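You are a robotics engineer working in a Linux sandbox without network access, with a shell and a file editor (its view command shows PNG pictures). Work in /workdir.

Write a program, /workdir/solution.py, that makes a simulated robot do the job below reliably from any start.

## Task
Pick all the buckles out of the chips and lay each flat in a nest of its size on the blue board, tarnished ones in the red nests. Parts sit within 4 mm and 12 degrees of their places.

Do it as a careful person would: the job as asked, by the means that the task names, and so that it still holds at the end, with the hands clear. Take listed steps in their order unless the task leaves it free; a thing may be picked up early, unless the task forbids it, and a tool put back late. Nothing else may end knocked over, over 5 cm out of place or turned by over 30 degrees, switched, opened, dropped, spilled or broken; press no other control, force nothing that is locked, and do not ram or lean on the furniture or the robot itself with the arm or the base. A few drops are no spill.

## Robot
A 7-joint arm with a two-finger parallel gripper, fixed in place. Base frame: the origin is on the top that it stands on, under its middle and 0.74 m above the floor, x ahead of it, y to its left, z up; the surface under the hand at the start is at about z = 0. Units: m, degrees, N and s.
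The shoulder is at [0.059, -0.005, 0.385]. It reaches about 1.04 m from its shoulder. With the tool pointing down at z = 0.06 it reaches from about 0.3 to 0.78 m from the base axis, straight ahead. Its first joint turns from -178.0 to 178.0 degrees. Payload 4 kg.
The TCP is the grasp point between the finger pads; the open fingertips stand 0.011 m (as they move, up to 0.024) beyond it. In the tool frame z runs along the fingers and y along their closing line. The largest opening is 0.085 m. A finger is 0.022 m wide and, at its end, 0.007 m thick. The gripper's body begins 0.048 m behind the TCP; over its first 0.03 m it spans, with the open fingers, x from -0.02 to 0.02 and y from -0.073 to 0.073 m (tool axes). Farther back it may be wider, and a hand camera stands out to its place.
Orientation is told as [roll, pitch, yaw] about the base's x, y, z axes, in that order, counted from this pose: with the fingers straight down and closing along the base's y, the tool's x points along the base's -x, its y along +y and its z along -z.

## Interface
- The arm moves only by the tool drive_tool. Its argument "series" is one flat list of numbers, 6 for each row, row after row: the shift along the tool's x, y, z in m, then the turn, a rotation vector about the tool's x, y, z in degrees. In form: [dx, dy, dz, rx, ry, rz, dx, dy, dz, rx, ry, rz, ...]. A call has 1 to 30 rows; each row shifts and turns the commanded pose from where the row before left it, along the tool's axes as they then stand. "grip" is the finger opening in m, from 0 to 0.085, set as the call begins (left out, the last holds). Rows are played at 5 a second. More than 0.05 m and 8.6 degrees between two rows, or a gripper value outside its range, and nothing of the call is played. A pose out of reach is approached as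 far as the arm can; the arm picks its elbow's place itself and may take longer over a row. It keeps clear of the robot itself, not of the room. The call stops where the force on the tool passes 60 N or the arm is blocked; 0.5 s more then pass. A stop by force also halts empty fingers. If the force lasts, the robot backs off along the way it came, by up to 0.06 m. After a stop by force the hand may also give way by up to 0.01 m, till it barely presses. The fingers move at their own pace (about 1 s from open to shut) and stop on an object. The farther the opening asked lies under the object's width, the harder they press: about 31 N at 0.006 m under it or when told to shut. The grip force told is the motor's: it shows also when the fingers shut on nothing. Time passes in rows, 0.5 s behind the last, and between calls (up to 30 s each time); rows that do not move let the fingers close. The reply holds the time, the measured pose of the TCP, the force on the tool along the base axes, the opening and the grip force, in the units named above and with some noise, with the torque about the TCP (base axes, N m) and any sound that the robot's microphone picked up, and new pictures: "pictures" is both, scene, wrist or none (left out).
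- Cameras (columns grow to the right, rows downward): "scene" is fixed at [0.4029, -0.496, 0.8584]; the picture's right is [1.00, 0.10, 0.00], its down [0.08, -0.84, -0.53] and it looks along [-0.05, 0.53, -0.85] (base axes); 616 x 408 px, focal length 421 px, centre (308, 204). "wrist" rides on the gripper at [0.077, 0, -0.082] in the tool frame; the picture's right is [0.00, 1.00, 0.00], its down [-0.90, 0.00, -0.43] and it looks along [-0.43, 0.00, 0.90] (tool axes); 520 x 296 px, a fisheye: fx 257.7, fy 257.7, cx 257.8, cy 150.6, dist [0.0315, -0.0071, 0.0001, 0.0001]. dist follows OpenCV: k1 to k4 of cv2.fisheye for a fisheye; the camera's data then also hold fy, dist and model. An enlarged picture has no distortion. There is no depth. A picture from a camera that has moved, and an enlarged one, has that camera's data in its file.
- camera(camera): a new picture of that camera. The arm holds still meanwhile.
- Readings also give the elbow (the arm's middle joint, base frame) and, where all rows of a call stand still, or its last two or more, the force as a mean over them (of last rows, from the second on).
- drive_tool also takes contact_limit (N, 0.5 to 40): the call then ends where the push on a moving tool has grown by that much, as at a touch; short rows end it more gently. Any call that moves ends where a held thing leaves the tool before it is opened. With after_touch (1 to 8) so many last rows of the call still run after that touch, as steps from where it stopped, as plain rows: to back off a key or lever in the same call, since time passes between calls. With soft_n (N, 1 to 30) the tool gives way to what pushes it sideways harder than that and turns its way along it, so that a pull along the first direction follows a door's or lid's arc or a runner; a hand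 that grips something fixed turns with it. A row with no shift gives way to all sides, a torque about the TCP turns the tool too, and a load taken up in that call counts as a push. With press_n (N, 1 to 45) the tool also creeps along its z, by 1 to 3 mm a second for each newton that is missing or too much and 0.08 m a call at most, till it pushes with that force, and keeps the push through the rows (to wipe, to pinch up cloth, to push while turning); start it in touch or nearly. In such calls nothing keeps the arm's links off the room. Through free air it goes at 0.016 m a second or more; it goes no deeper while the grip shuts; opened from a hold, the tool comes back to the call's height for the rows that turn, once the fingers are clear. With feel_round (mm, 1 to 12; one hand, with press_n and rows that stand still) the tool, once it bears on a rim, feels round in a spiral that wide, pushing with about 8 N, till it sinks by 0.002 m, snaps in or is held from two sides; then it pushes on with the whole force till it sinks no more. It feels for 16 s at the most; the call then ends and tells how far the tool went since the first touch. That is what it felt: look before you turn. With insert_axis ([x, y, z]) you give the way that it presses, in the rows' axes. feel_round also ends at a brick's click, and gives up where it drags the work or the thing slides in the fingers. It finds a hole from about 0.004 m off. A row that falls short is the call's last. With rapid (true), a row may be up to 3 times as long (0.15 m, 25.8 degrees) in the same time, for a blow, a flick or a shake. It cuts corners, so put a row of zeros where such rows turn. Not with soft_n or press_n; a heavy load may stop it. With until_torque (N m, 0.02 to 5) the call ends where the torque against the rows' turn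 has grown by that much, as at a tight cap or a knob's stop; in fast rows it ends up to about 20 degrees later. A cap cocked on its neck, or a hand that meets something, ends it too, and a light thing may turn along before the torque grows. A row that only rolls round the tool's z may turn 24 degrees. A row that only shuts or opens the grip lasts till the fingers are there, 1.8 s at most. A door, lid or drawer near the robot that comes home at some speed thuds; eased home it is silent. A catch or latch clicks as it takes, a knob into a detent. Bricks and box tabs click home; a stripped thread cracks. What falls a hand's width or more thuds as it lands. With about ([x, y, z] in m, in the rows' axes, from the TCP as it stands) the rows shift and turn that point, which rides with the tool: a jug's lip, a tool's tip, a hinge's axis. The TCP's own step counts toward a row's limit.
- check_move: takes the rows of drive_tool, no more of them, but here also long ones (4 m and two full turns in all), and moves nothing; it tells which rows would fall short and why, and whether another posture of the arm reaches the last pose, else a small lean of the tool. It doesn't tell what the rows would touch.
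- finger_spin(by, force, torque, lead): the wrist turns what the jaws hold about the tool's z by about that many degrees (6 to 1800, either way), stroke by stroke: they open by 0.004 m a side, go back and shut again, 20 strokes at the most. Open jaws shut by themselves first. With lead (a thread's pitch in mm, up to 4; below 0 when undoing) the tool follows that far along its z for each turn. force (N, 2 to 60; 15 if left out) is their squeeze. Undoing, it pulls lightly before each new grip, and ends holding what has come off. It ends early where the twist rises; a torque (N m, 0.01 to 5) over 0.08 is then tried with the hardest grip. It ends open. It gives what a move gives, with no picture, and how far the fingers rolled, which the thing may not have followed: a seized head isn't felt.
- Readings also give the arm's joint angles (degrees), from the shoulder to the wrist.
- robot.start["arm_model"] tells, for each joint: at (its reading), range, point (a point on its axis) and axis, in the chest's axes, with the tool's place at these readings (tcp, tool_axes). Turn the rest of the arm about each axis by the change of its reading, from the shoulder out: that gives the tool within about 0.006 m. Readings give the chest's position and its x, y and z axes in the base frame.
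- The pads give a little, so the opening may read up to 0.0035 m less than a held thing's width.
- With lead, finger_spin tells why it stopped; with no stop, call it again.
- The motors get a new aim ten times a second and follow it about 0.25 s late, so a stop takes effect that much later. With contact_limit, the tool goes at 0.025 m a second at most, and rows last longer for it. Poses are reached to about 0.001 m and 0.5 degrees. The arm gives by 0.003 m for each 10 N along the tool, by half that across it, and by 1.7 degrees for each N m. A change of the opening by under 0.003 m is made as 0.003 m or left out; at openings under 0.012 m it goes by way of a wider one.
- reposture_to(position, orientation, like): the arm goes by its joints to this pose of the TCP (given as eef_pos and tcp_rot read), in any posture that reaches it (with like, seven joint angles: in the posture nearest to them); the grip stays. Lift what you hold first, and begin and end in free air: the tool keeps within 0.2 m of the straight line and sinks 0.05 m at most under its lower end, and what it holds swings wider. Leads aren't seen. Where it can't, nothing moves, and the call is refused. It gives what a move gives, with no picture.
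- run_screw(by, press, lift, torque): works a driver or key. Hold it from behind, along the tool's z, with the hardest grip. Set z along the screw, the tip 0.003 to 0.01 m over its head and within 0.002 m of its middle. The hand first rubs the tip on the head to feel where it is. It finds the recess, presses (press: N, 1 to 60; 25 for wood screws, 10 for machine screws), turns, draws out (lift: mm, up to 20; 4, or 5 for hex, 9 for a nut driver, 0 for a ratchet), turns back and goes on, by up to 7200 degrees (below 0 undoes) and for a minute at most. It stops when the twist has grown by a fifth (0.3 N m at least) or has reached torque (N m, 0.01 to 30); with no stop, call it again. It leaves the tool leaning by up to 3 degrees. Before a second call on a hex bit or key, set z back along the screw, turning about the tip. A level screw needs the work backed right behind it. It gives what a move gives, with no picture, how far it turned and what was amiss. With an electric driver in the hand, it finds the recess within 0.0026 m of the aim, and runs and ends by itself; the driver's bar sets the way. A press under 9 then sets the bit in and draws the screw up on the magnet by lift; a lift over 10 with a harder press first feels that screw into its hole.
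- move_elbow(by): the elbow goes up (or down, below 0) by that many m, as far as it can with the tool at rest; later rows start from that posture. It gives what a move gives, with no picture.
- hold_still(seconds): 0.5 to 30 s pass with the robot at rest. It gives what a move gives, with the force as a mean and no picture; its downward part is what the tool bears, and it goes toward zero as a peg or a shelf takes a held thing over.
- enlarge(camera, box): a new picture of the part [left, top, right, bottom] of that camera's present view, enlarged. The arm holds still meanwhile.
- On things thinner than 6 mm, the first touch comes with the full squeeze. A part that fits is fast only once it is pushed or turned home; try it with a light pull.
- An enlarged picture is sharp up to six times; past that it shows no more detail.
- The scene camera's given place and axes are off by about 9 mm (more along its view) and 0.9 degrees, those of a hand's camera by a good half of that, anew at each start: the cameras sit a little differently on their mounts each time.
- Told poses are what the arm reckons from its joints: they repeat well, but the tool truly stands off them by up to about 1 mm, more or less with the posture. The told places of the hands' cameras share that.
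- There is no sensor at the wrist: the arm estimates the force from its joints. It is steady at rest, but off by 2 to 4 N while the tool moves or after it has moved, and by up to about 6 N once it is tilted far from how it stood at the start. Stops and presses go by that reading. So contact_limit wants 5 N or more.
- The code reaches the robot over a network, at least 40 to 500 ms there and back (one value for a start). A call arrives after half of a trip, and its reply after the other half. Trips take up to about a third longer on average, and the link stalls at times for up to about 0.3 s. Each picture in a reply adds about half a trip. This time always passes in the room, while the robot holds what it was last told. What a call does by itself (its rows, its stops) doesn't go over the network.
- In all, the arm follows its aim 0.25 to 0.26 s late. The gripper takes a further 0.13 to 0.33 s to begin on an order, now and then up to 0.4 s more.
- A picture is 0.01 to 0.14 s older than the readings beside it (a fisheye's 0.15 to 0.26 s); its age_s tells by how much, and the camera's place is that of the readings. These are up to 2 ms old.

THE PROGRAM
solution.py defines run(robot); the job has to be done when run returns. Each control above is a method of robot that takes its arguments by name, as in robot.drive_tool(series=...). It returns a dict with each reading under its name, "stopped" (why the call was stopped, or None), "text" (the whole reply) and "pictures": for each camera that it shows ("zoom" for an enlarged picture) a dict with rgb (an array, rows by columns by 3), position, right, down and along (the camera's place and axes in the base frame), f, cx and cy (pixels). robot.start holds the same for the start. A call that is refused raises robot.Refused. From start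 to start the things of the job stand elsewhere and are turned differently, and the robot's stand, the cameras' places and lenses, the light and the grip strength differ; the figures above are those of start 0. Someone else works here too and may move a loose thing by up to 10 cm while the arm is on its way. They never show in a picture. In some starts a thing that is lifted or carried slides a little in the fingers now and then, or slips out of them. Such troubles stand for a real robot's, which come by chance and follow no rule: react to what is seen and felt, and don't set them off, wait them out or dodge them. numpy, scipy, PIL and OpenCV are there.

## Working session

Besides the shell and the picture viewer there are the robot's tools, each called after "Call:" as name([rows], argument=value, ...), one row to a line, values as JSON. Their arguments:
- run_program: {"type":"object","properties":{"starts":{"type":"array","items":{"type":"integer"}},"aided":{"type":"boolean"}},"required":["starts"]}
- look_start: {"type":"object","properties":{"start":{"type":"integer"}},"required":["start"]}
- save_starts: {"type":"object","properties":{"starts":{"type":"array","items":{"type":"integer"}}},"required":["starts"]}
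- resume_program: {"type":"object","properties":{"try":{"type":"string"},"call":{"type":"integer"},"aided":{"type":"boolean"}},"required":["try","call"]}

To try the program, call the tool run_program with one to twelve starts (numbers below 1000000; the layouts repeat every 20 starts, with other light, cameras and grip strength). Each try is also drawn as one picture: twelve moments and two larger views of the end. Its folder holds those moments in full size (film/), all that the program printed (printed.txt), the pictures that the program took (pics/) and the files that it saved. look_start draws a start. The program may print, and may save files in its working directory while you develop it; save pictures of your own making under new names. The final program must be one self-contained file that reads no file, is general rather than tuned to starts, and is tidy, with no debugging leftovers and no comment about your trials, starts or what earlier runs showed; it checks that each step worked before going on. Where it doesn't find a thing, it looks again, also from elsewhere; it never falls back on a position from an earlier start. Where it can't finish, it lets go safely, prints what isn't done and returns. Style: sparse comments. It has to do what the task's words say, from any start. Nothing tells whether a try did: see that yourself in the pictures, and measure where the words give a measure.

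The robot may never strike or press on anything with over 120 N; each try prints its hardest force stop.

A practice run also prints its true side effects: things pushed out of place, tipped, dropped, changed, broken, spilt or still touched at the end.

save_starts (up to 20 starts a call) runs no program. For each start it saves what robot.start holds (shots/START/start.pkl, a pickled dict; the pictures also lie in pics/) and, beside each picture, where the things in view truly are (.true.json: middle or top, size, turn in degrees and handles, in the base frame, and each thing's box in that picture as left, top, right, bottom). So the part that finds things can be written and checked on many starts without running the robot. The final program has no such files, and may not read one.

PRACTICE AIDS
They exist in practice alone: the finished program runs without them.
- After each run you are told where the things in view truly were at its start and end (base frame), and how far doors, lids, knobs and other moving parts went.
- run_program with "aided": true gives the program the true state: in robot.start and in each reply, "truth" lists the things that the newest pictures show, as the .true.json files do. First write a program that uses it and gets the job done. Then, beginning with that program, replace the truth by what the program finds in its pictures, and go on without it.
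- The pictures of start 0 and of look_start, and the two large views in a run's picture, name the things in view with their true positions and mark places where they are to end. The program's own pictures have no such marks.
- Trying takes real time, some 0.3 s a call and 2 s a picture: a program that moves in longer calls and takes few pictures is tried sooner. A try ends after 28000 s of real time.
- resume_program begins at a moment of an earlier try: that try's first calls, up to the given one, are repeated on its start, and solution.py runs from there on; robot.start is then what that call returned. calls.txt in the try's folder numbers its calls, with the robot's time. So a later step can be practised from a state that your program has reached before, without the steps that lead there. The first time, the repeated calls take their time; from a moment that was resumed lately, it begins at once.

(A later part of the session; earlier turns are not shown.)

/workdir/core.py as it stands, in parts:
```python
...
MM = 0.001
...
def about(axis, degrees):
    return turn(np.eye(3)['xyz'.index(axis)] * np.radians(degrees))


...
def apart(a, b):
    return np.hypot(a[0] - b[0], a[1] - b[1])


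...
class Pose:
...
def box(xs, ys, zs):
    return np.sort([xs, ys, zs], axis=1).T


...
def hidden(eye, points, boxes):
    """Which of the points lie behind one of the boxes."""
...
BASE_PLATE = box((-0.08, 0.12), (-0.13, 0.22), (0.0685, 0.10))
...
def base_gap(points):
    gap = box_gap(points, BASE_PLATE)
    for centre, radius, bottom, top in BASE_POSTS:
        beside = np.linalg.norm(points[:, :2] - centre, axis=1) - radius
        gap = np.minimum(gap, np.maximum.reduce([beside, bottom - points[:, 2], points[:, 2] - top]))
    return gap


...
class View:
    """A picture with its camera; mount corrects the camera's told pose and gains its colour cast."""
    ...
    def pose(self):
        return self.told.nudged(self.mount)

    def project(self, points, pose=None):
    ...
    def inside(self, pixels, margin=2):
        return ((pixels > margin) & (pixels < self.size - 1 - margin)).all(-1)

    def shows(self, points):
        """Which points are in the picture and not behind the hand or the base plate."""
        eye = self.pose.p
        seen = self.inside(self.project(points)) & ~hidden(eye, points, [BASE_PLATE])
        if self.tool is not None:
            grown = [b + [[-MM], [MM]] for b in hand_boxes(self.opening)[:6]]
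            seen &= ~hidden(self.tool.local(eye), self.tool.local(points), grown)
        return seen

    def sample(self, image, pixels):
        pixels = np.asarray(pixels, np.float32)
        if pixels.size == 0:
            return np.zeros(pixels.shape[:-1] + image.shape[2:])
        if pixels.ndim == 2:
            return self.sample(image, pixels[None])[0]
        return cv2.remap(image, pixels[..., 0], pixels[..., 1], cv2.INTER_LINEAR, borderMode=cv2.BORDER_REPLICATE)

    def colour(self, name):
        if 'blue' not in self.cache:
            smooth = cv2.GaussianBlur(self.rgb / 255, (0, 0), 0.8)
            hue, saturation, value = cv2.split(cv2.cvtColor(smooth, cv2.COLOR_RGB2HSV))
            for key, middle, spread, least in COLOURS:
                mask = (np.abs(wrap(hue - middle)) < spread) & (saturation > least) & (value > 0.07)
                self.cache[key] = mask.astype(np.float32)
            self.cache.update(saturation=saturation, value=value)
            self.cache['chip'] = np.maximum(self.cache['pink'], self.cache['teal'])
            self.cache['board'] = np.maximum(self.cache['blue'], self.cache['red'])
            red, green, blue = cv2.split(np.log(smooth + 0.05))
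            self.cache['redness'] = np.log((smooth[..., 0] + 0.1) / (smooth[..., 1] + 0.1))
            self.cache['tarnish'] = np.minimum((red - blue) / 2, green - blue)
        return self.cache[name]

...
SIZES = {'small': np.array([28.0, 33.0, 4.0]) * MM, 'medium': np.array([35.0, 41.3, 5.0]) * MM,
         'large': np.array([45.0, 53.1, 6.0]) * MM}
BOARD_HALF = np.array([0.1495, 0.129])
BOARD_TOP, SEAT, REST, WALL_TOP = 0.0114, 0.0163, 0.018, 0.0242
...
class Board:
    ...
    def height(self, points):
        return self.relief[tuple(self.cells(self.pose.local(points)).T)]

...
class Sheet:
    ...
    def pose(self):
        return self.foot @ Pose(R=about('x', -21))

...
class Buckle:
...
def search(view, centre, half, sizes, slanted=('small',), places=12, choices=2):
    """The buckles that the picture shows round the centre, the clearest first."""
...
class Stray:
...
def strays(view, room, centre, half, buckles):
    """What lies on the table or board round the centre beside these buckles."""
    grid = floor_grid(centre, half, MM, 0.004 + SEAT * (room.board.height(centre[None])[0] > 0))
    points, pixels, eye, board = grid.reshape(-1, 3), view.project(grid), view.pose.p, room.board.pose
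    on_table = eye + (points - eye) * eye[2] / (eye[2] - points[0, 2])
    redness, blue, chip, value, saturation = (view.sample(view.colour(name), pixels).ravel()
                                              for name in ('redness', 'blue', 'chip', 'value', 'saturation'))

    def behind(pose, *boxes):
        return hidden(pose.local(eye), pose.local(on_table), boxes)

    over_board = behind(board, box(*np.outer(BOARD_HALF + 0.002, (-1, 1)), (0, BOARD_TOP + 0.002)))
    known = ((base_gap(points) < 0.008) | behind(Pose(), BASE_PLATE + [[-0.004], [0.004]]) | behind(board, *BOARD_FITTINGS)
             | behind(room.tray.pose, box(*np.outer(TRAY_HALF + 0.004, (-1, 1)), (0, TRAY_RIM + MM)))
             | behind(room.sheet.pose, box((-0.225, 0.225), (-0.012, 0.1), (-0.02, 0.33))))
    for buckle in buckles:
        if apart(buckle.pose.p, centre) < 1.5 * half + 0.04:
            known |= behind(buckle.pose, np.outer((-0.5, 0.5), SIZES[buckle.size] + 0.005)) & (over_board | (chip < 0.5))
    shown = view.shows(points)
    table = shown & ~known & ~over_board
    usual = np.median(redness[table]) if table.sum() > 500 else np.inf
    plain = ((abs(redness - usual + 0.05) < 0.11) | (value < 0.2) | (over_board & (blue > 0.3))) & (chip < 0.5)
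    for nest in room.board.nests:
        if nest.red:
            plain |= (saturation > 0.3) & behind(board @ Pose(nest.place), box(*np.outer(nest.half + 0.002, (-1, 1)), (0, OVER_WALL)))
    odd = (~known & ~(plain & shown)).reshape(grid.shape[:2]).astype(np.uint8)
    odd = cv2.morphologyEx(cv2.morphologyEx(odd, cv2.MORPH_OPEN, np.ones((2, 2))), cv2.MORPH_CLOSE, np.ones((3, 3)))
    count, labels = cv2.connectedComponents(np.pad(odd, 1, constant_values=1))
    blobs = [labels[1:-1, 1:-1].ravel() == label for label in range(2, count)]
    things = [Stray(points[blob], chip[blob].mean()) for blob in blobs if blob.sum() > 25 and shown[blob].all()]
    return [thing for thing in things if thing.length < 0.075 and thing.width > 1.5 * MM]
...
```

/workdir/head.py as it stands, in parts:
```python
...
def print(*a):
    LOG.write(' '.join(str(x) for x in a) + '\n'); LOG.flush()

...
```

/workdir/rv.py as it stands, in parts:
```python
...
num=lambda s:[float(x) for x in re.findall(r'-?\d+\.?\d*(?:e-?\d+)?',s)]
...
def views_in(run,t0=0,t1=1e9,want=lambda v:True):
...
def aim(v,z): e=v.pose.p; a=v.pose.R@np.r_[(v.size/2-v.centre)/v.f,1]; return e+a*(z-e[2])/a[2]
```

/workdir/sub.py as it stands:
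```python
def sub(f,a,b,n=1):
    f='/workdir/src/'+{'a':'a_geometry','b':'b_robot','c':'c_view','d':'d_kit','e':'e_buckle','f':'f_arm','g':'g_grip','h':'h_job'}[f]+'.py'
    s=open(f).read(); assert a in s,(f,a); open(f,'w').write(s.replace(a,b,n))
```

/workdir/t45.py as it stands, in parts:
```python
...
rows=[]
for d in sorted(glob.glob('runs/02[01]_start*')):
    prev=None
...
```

View /workdir/v/a.png

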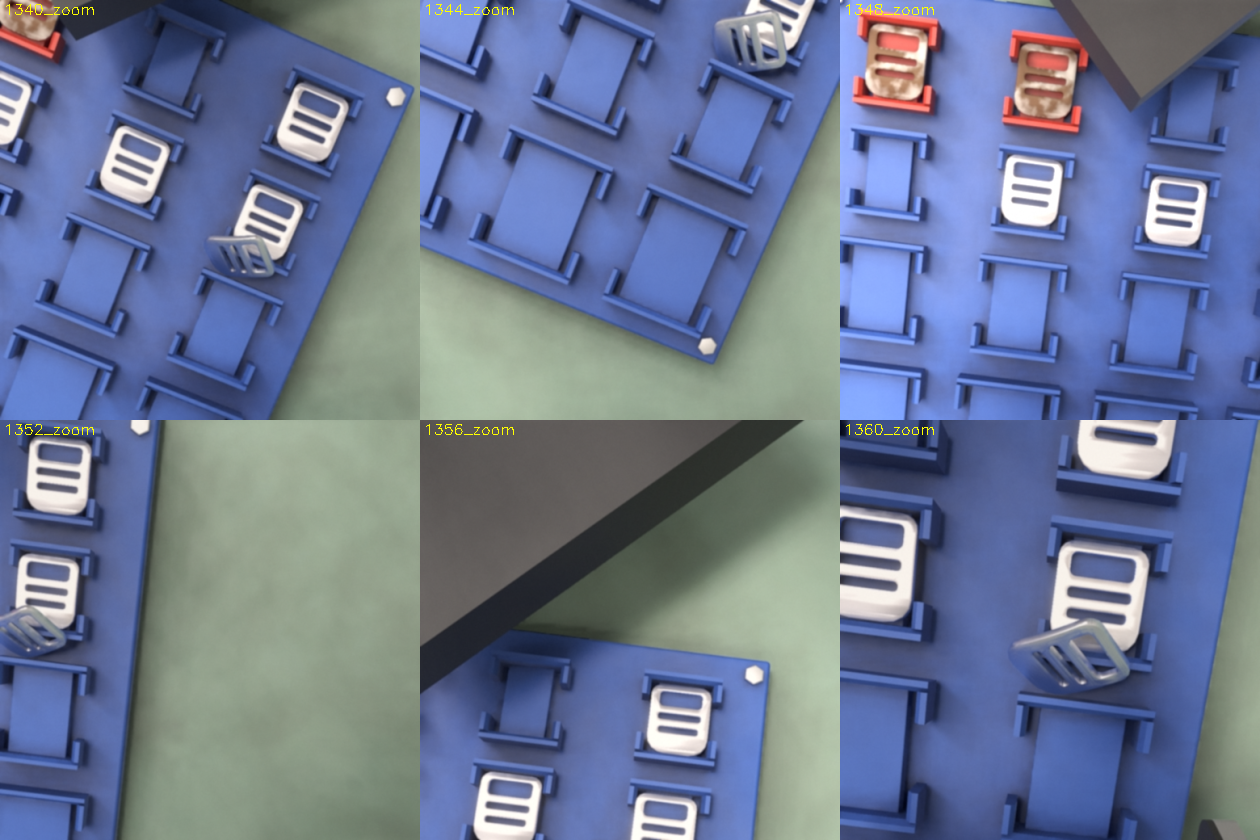

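```bash
cd /workdir && cat > t49.py <<'E'
from rv import *
ims=[]
for run,a,b,pick in (('022_start104',2114,2143,(0,1,5)),('022_start113',2271,2284,(0,2,3)),('022_start113',1908,1926,(0,1))):
    V=[v for r,v in views_in(run,a,b)]
    for i in pick:
        if i>=len(V): continue
        v=V[i]; s=v.colour('saturation'); bl=v.colour('blue')>0; val=v.colour('value')
        smooth=cv2.GaussianBlur(v.rgb,(0,0),0.8); lg=np.log(smooth+8)
        br=lg[...,2]-lg[...,1]
        print(v.name,np.percentile(s[bl],[2,10,50,90]).round(2),np.percentile(br[bl],[2,10,50,90]).round(2))
        m=np.median(br[bl])
        im=np.hstack([np.clip(v.rgb,0,255).astype(np.uint8)[...,::-1],cv2.applyColorMap(np.clip(br/m*170,0,255).astype(np.uint8),cv2.COLORMAP_JET)])
        ims.append(cv2.resize(im,(720,360)))
while len(ims)%2: ims.append(ims[0]*0)
cv2.imwrite('v/a.png',np.vstack([np.hstack(ims[i:i+2]) for i in range(0,len(ims),2)]))
E
python3 t49.py
```

```text
1340_zoom [0.32 0.42 0.5  0.58] [0.24 0.37 0.44 0.51]
1344_zoom [0.38 0.44 0.5  0.55] [0.33 0.39 0.44 0.49]
1360_zoom [0.32 0.44 0.52 0.6 ] [0.27 0.39 0.46 0.54]
1518_zoom [0.33 0.4  0.48 0.59] [0.28 0.32 0.41 0.53]
1526_zoom [0.36 0.44 0.55 0.6 ] [0.31 0.38 0.49 0.55]
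1530_zoom [0.37 0.41 0.48 0.58] [0.28 0.32 0.41 0.51]
1266_zoom [0.39 0.44 0.5  0.56] [0.33 0.38 0.44 0.5 ]
1276_zoom [0.41 0.45 0.5  0.57] [0.37 0.4  0.44 0.5 ]
```

View /workdir/v/a.png

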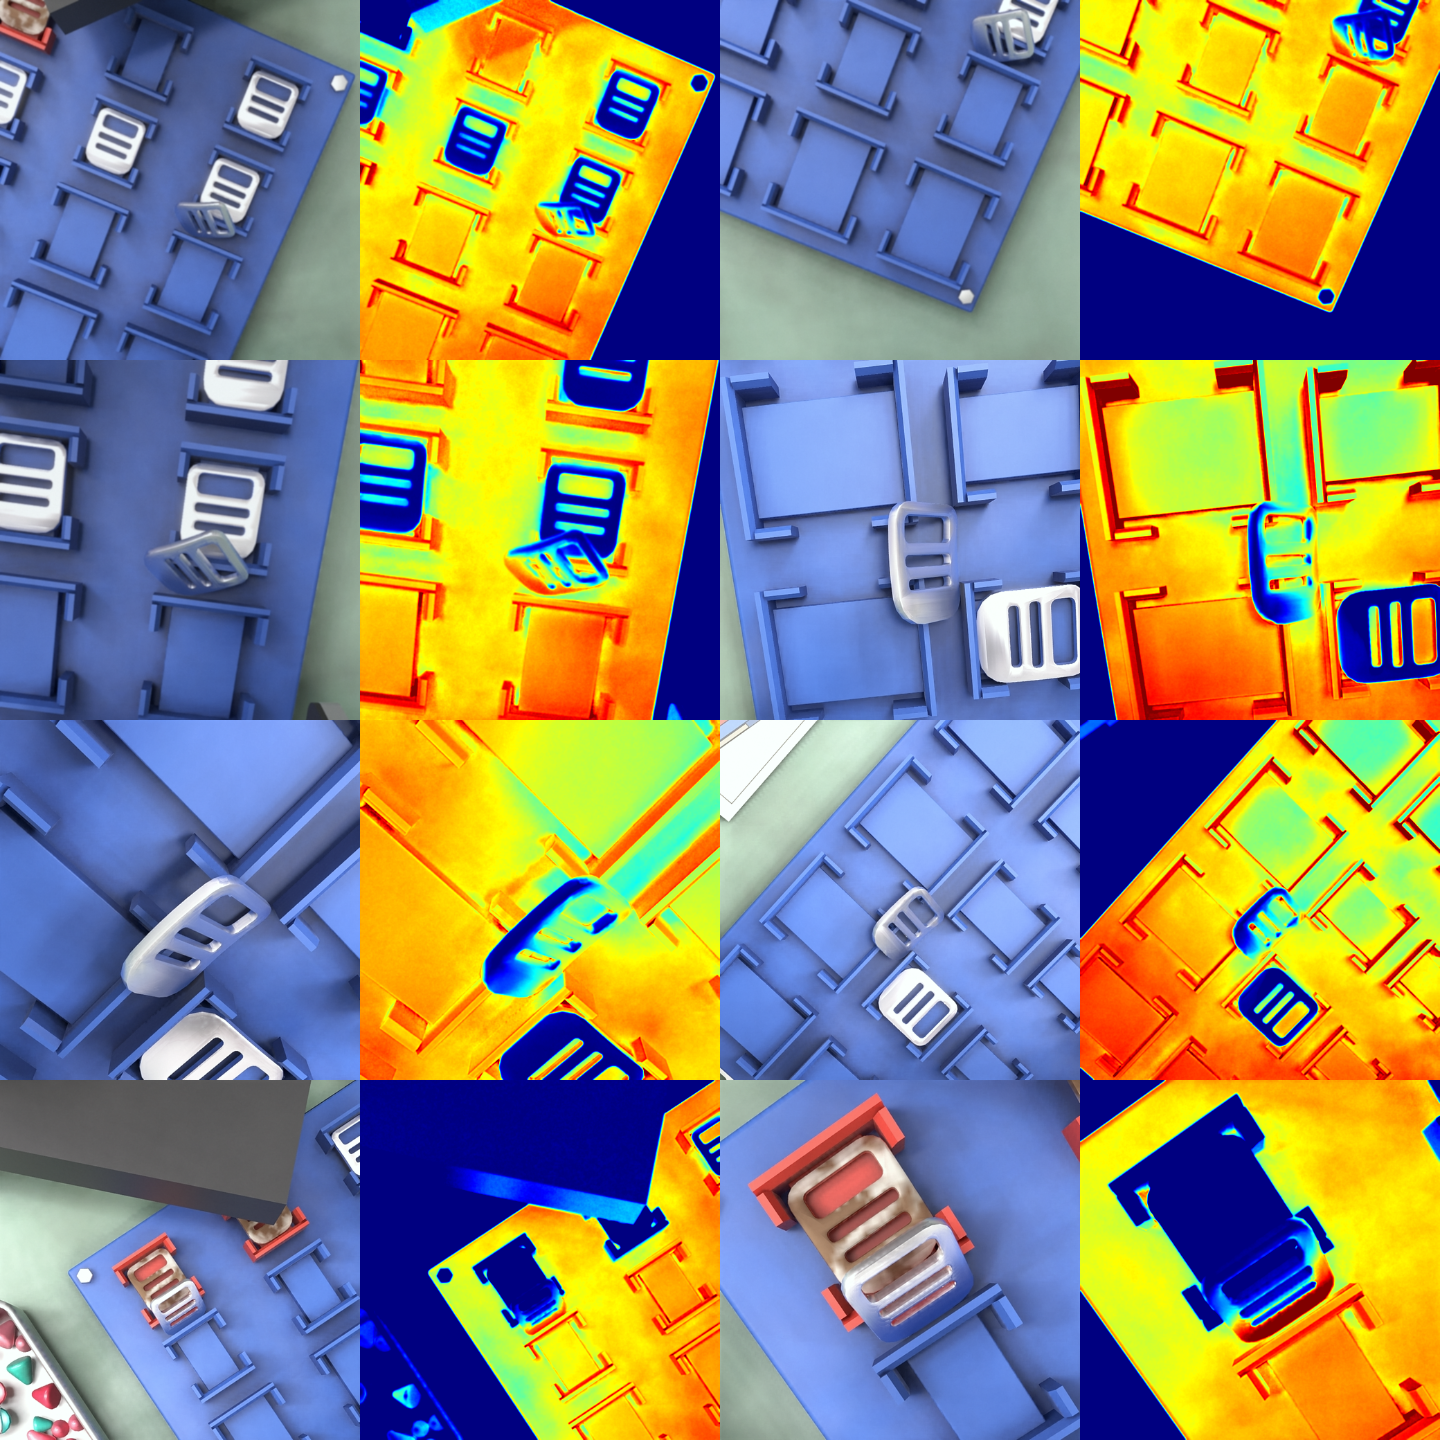

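```bash
cd /workdir && cat > t50.py <<'E'
from rv import *
import core,time
def templates(size, slanted):
    squeezes = [(1, 0)] + [(f, a) for f,n in [(0.87,4),(0.74,6),(0.6,9),(0.47,12)][:slanted] for a in np.arange(n)*180/n]
    for (factor, direction), yaw in itertools.product(squeezes, range(0, 360, 6 if size == 'small' else 5)):
        along = about('z', direction)[:2, 0]
        yield (np.eye(2) - (1 - factor) * np.outer(along, along)) @ about('z', yaw)[:2, :2]
core.templates=lambda size,s:templates(size,4)
old=View.colour
def col(self,name):
    return old(self,name)*(0 if name=='board' else 1)
for run,a,b,pick,size,p in (('022_start104',2114,2143,(0,5),'small',(92,325,27)),('022_start113',2271,2284,(0,1,2),'medium',(176,347,27)),('022_start113',1908,1926,(0,1),'small',(166,177,26))):
    V=[v for r,v in views_in(run,a,b)]
    for i in pick:
      for mask in (1,0):
        View.colour=old if mask else col
        v=V[i]; t=time.time()
        f=search(v,np.array(p)*MM+(0.005,0.003,-0.002),0.018,list(SIZES),places=3,choices=4)
        print(v.name,mask,round(time.time()-t,1),p,f[:2])
E
python3 t50.py
```

```text
1340_zoom 1 2.0 (92, 325, 27) [<large [ 78.1 317.8  23.6] yaw -47.6 tilt 47.3 s 0.40 c 0.00 b -0.20>]
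1340_zoom 0 1.9 (92, 325, 27) [<small [ 92.8 324.7  23.6] yaw -101.1 tilt 49.2 s 0.44 c 0.00 b -0.29>]
1360_zoom 1 1.9 (92, 325, 27) [<small [ 92.4 324.5  24.8] yaw -99.4 tilt 49.1 s 0.48 c 0.00 b -0.27>]
1360_zoom 0 1.9 (92, 325, 27) [<small [ 92.3 324.8  26.3] yaw -100.9 tilt 51.8 s 0.50 c 0.00 b -0.29>]
1518_zoom 1 2.0 (176, 347, 27) [<medium [176.9 347.9  27.7] yaw 42.6 tilt 55.5 s 0.45 c 0.00 b -0.23>]
1518_zoom 0 1.9 (176, 347, 27) [<medium [176.  347.   26.3] yaw 41.2 tilt 49.3 s 0.43 c 0.00 b -0.24>]
1522_zoom 1 1.9 (176, 347, 27) [<medium [175.5 346.6  26.6] yaw 42.7 tilt 51.1 s 0.36 c 0.00 b -0.23>]
1522_zoom 0 1.9 (176, 347, 27) [<medium [175.8 346.8  27.1] yaw 41.7 tilt 51.3 s 0.35 c 0.00 b -0.22>]
1526_zoom 1 1.9 (176, 347, 27) [<medium [178.1 334.4  24.3] yaw 147.3 tilt 38.2 s 0.00 c 0.00 b -0.31>, <small [175.7 357.7  24. ] yaw 110.2 tilt 50.5 s -0.12 c 0.00 b -0.24>]
1526_zoom 0 1.9 (176, 347, 27) [<medium [175.  347.6  23.6] yaw 45.9 tilt 48.4 s 0.26 c 0.00 b -0.27>, <medium [197.1 359.3  19.5] yaw -47.6 tilt 13.5 s 0.02 c 0.00 b -0.38>]
1266_zoom 1 2.0 (166, 177, 26) [<small [155.4 165.7  27.1] yaw 138.1 tilt 13.9 s 0.59 c 0.00 b 0.02>, <large [185.  192.3  23.3] yaw -54.5 tilt 56.2 s 0.05 c 0.00 b -0.36>]
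1266_zoom 0 1.9 (166, 177, 26) [<tarnished [151.8 162.4  22.6] yaw -44.1 tilt 1.6 s 0.79 c 0.00 b 0.08>, <small [165.4 177.2  23.7] yaw -45.3 tilt 49.1 s 0.75 c 0.00 b -0.20>]
1276_zoom 1 1.9 (166, 177, 26) [<tarnished [151.5 162.5  19.9] yaw -44.5 tilt 1.3 s 0.79 c 0.00 b 0.10>, <small [166.8 177.2  21.9] yaw -51.5 tilt 48.8 s 0.31 c 0.00 b -0.25>]
1276_zoom 0 1.9 (166, 177, 26) [<medium [154.2 165.   17.9] yaw -44.9 tilt 36.7 s 0.40 c 0.00 b 0.06>, <small [179.3 180.   23.4] yaw -62.8 tilt 70.9 s 0.12 c 0.06 b -0.45>]
```

```bash
cd /workdir && cat cutter.py build.py && cat > e9.py <<'E'
from cutter import *
sub('c', """            self.cache['tarnish'] = np.minimum((red - blue) / 2, green - blue)
""", """            self.cache['blueness'] = blue - green
            self.cache['tarnish'] = np.minimum((red - blue) / 2, green - blue)
""")
sub('c', """not behind the hand or the base plate.\"\"\"
        eye = self.pose.p
        seen = self.inside(self.project(points)) & ~hidden(eye, points, [BASE_PLATE])
""", """not behind the hand or under the robot's base.\"\"\"
        eye = self.pose.p
        seen = self.inside(self.project(points)) & ~hidden(eye, points, [BASE_PLATE]) & (base_gap(points) > 0)
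""")
sub('e', """    redness, blue, chip, value, saturation = (view.sample(view.colour(name), pixels).ravel()
                                              for name in ('redness', 'blue', 'chip', 'value', 'saturation'))
""", """    redness, blueness, blue, chip, value, saturation = (
        view.sample(view.colour(name), pixels).ravel() for name in ('redness', 'blueness', 'blue', 'chip', 'value', 'saturation'))
""")
sub('e', """    known = ((base_gap(points) < 0.008)""", """    amid_board = behind(board, box(*np.outer(BOARD_HALF - 0.004, (-1, 1)), (BOARD_TOP - MM, BOARD_TOP)))
    known = ((base_gap(points) < 0.008)""")
sub('e', """    usual = np.median(redness[table]) if table.sum() > 500 else np.inf
    plain = ((abs(redness - usual + 0.05) < 0.11) | (value < 0.2) | (over_board & (blue > 0.3))) & (chip < 0.5)
""", """    green = abs(redness - (np.median(redness[table]) if table.sum() > 500 else np.inf) + 0.05) < 0.11
    blue = blue > 0.3
    blue &= ~amid_board | (blueness > 0.55 * np.median(np.r_[blueness[blue], 0]))
    plain = ((green & ~amid_board) | (value < 0.2) | (over_board & blue)) & (chip < 0.5)
""")
E
python3 e9.py && python3 build.py core && cat > t51.py <<'E'
from rv import *
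import sys
def seated_at(run,t,r):
    L=open(f'runs/{run}/log.txt').read().splitlines(); out={}
    for l in L:
        if ' by nest ' in l and int(l.split()[0])<=t:
            n=num(l.split('by nest')[1]); nest=min(r.board.nests,key=lambda x:apart(x.place/MM,n[:2]))
            if max(map(abs,n[2:4]))<2.8 and abs(n[4])<2.3:
                out[id(nest)]=Buckle(nest.size,r.board.pose@nest.seat@Pose(np.array(n[2:5])*MM,about('z',n[5])))
    return list(out.values())
if __name__=='__main__':
  for run,a,b in (('022_start104',2114,2143),('022_start113',2271,2320),('022_start113',1908,1926)):
    for r,v in views_in(run,a,b):
        c=aim(v,0.017); d=np.linalg.norm(c-v.pose.p)
        print(v.name,round(d,2),strays(v,r,c,0.1 if d>0.25 else 0.055,seated_at(run,v.t,r)))
E
python3 t51.py
```

```text
from sub import sub
import glob
def cut(k, a, b, new):
    p = glob.glob(f'/workdir/src/{k}_*.py')[0]; s = open(p).read(); assert s.count(a) == 1, (a, s.count(a))
    i = s.index(a); j = s.index(b, i) if b else len(s)
    open(p, 'w').write(s[:i] + new + s[j:])
import sys, glob, re
DEV = '''
import time as _time
_LOG = []
def note(*a):
    if not _LOG: _LOG.extend([open('log.txt', 'w'), _time.time()])
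    _LOG[0].write('%4d ' % (_time.time() - _LOG[1]) + ' '.join(str(x) for x in a) + '\\n'); _LOG[0].flush()
    if _time.time() - _LOG[1] > LIMIT: raise KeyboardInterrupt
LIMIT = 3600
def truth(job, point, nest=None):
    things = [k for k in job.arm.shot.get('truth') or [] if apart(k['centre'], point) < 0.03]
    if not things: return ''
    k = min(things, key=lambda k: np.linalg.norm(k['centre'] - point))
    if nest: return f"| TRUE {((job.room.board.pose @ nest.seat).local(k['centre']) / MM).round(1)} yaw {wrap(k['yaw'] - job.room.board.pose.yaw):.0f} tilt {k['tilt']} z {k['foot_top_z']}"
    return f"| true {k['name'][:4]} {(np.array(k['centre']) / MM).round()} yaw {k['yaw']} tilt {k['tilt']}"
def robot_keys(arm): return set(arm.robot.start) | {'stopped', 'text', 'pictures', 'truth'}
_KEPT = []
def keep(job, tag, b, v):
    if tag == 'inspect' and len(b.guesses) < 7 and b.score > 0.5: return
    import pickle, os
    os.makedirs('views', exist_ok=True); _KEPT.append(0)
    pickle.dump(dict(tag=tag, t=int(_time.time() - _LOG[1]), size=b.size, pose=(b.pose.p, b.pose.R), guesses=[(g.p, g.R) for g in b.guesses], pic=dict(job.arm.shot['pictures']['zoom']), tool=(v.tool.p, v.tool.R), opening=v.opening, mount=v.mount.copy(), gains=job.arm.gains, truth=job.arm.shot.get('truth'), board=(job.room.board.pose.p, job.room.board.pose.R)), open('views/%03d.pkl' % len(_KEPT), 'wb'))
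np.set_printoptions(suppress=True, linewidth=200, legacy='1.25')
'''
TAIL = '''
_run = run
def run(robot):
    try: _run(robot)
    except KeyboardInterrupt: print('TIME LIMIT')
    except Exception:
        import traceback; open('error.txt', 'w').write(traceback.format_exc()); print('CRASH', traceback.format_exc().splitlines()[-1])
'''
parts = sorted(glob.glob('/workdir/src/[a-y]_*.py'))
text = ''.join(open(p).read() for p in parts)
mode = sys.argv[1] if len(sys.argv) > 1 else 'dev'
if mode == 'final':
    open('/workdir/solution.py', 'w').write(''.join(l for l in text.splitlines(True) if '# DEV' not in l))
else:
    open('/workdir/core.py', 'w').write(text + '\n\ndef note(*a): print(*a)\nnp.set_printoptions(suppress=True, linewidth=200, legacy="1.25")\n')
    if mode != 'core':
        open('/workdir/solution.py', 'w').write(text + DEV + (open(mode).read() if mode != 'dev' else '') + TAIL)
1340_zoom 0.35 [<stray [ 85. 337.  20.] 11x4 chip True>]
1344_zoom 0.35 [<stray [100. 314.  20.] 12x9 chip True>, <stray [ 86. 336.  20.] 13x5 chip True>]
1348_zoom 0.35 []
1352_zoom 0.33 [<stray [ 93. 329.   4.] 12x3 chip True>]
1356_zoom 0.33 []
1360_zoom 0.17 [<stray [ 87. 336.  20.] 17x8 chip True>]
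1518_zoom 0.17 [<stray [181. 353.  20.] 44x17 chip False>]
1522_zoom 0.16 [<stray [181. 352.  20.] 45x18 chip False>]
1526_zoom 0.15 [<stray [176. 353.  20.] 43x14 chip False>]
1530_zoom 0.34 [<stray [181. 352.  20.] 43x19 chip False>]
1534_zoom 0.33 []
1538_zoom 0.34 []
1542_zoom 0.34 [<stray [ 72. 465.  20.] 30x26 chip False>]
1546_zoom 0.34 []
1550_zoom 0.17 [<stray [181. 352.  20.] 44x17 chip False>]
1554_zoom 0.16 [<stray [181. 353.  20.] 45x18 chip False>]
1266_zoom 0.35 [<stray [167. 179.  20.] 21x3 chip True>]
1276_zoom 0.16 [<stray [168. 180.  20.] 21x6 chip True>]
```

```bash
cd /workdir && nproc && cat > t52.py <<'E'
from t51 import *
from multiprocessing import Pool
def one(run):
    out=[];n=0
    try:
      for r,v in views_in(run,100):
        c=aim(v,0.017); d=np.linalg.norm(c-v.pose.p)
        if d<0.28 or r.board.height(c[None])[0]==0: continue
        n+=1
        S=[s for s in strays(v,r,c,0.14,seated_at(run,v.t,r)) if r.board.height(s.pose.p[None])[0]>0 and s.length<0.024]
        if S: out.append(f'   {v.name} {v.t} {S}')
    except Exception as e: out.append(repr(e))
    return f'{run} {n}\n'+'\n'.join(out[:8])
with Pool(4) as p:
    for o in p.map(one,[d[5:] for d in sorted(glob.glob('runs/02[01]_start*'))]): print(o.replace('chip ','').replace('stray ','')[:700].rstrip())
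E
time python3 t52.py
```

```text
2
020_start80 0
020_start81 0
020_start82 1
020_start83 4
020_start86 7
020_start89 0
020_start96 0
020_start97 5
021_start100 16
021_start101 16
021_start102 13
021_start103 4
021_start104 17
021_start106 14
   565_zoom 815 [<[ 41. 315.  20.] 16x16 True>]
021_start109 14
   614_zoom 763 [<[180. 263.  20.] 12x11 True>]
021_start117 12
real	0m44.134s
user	1m22.522s
sys	0m2.413s
```

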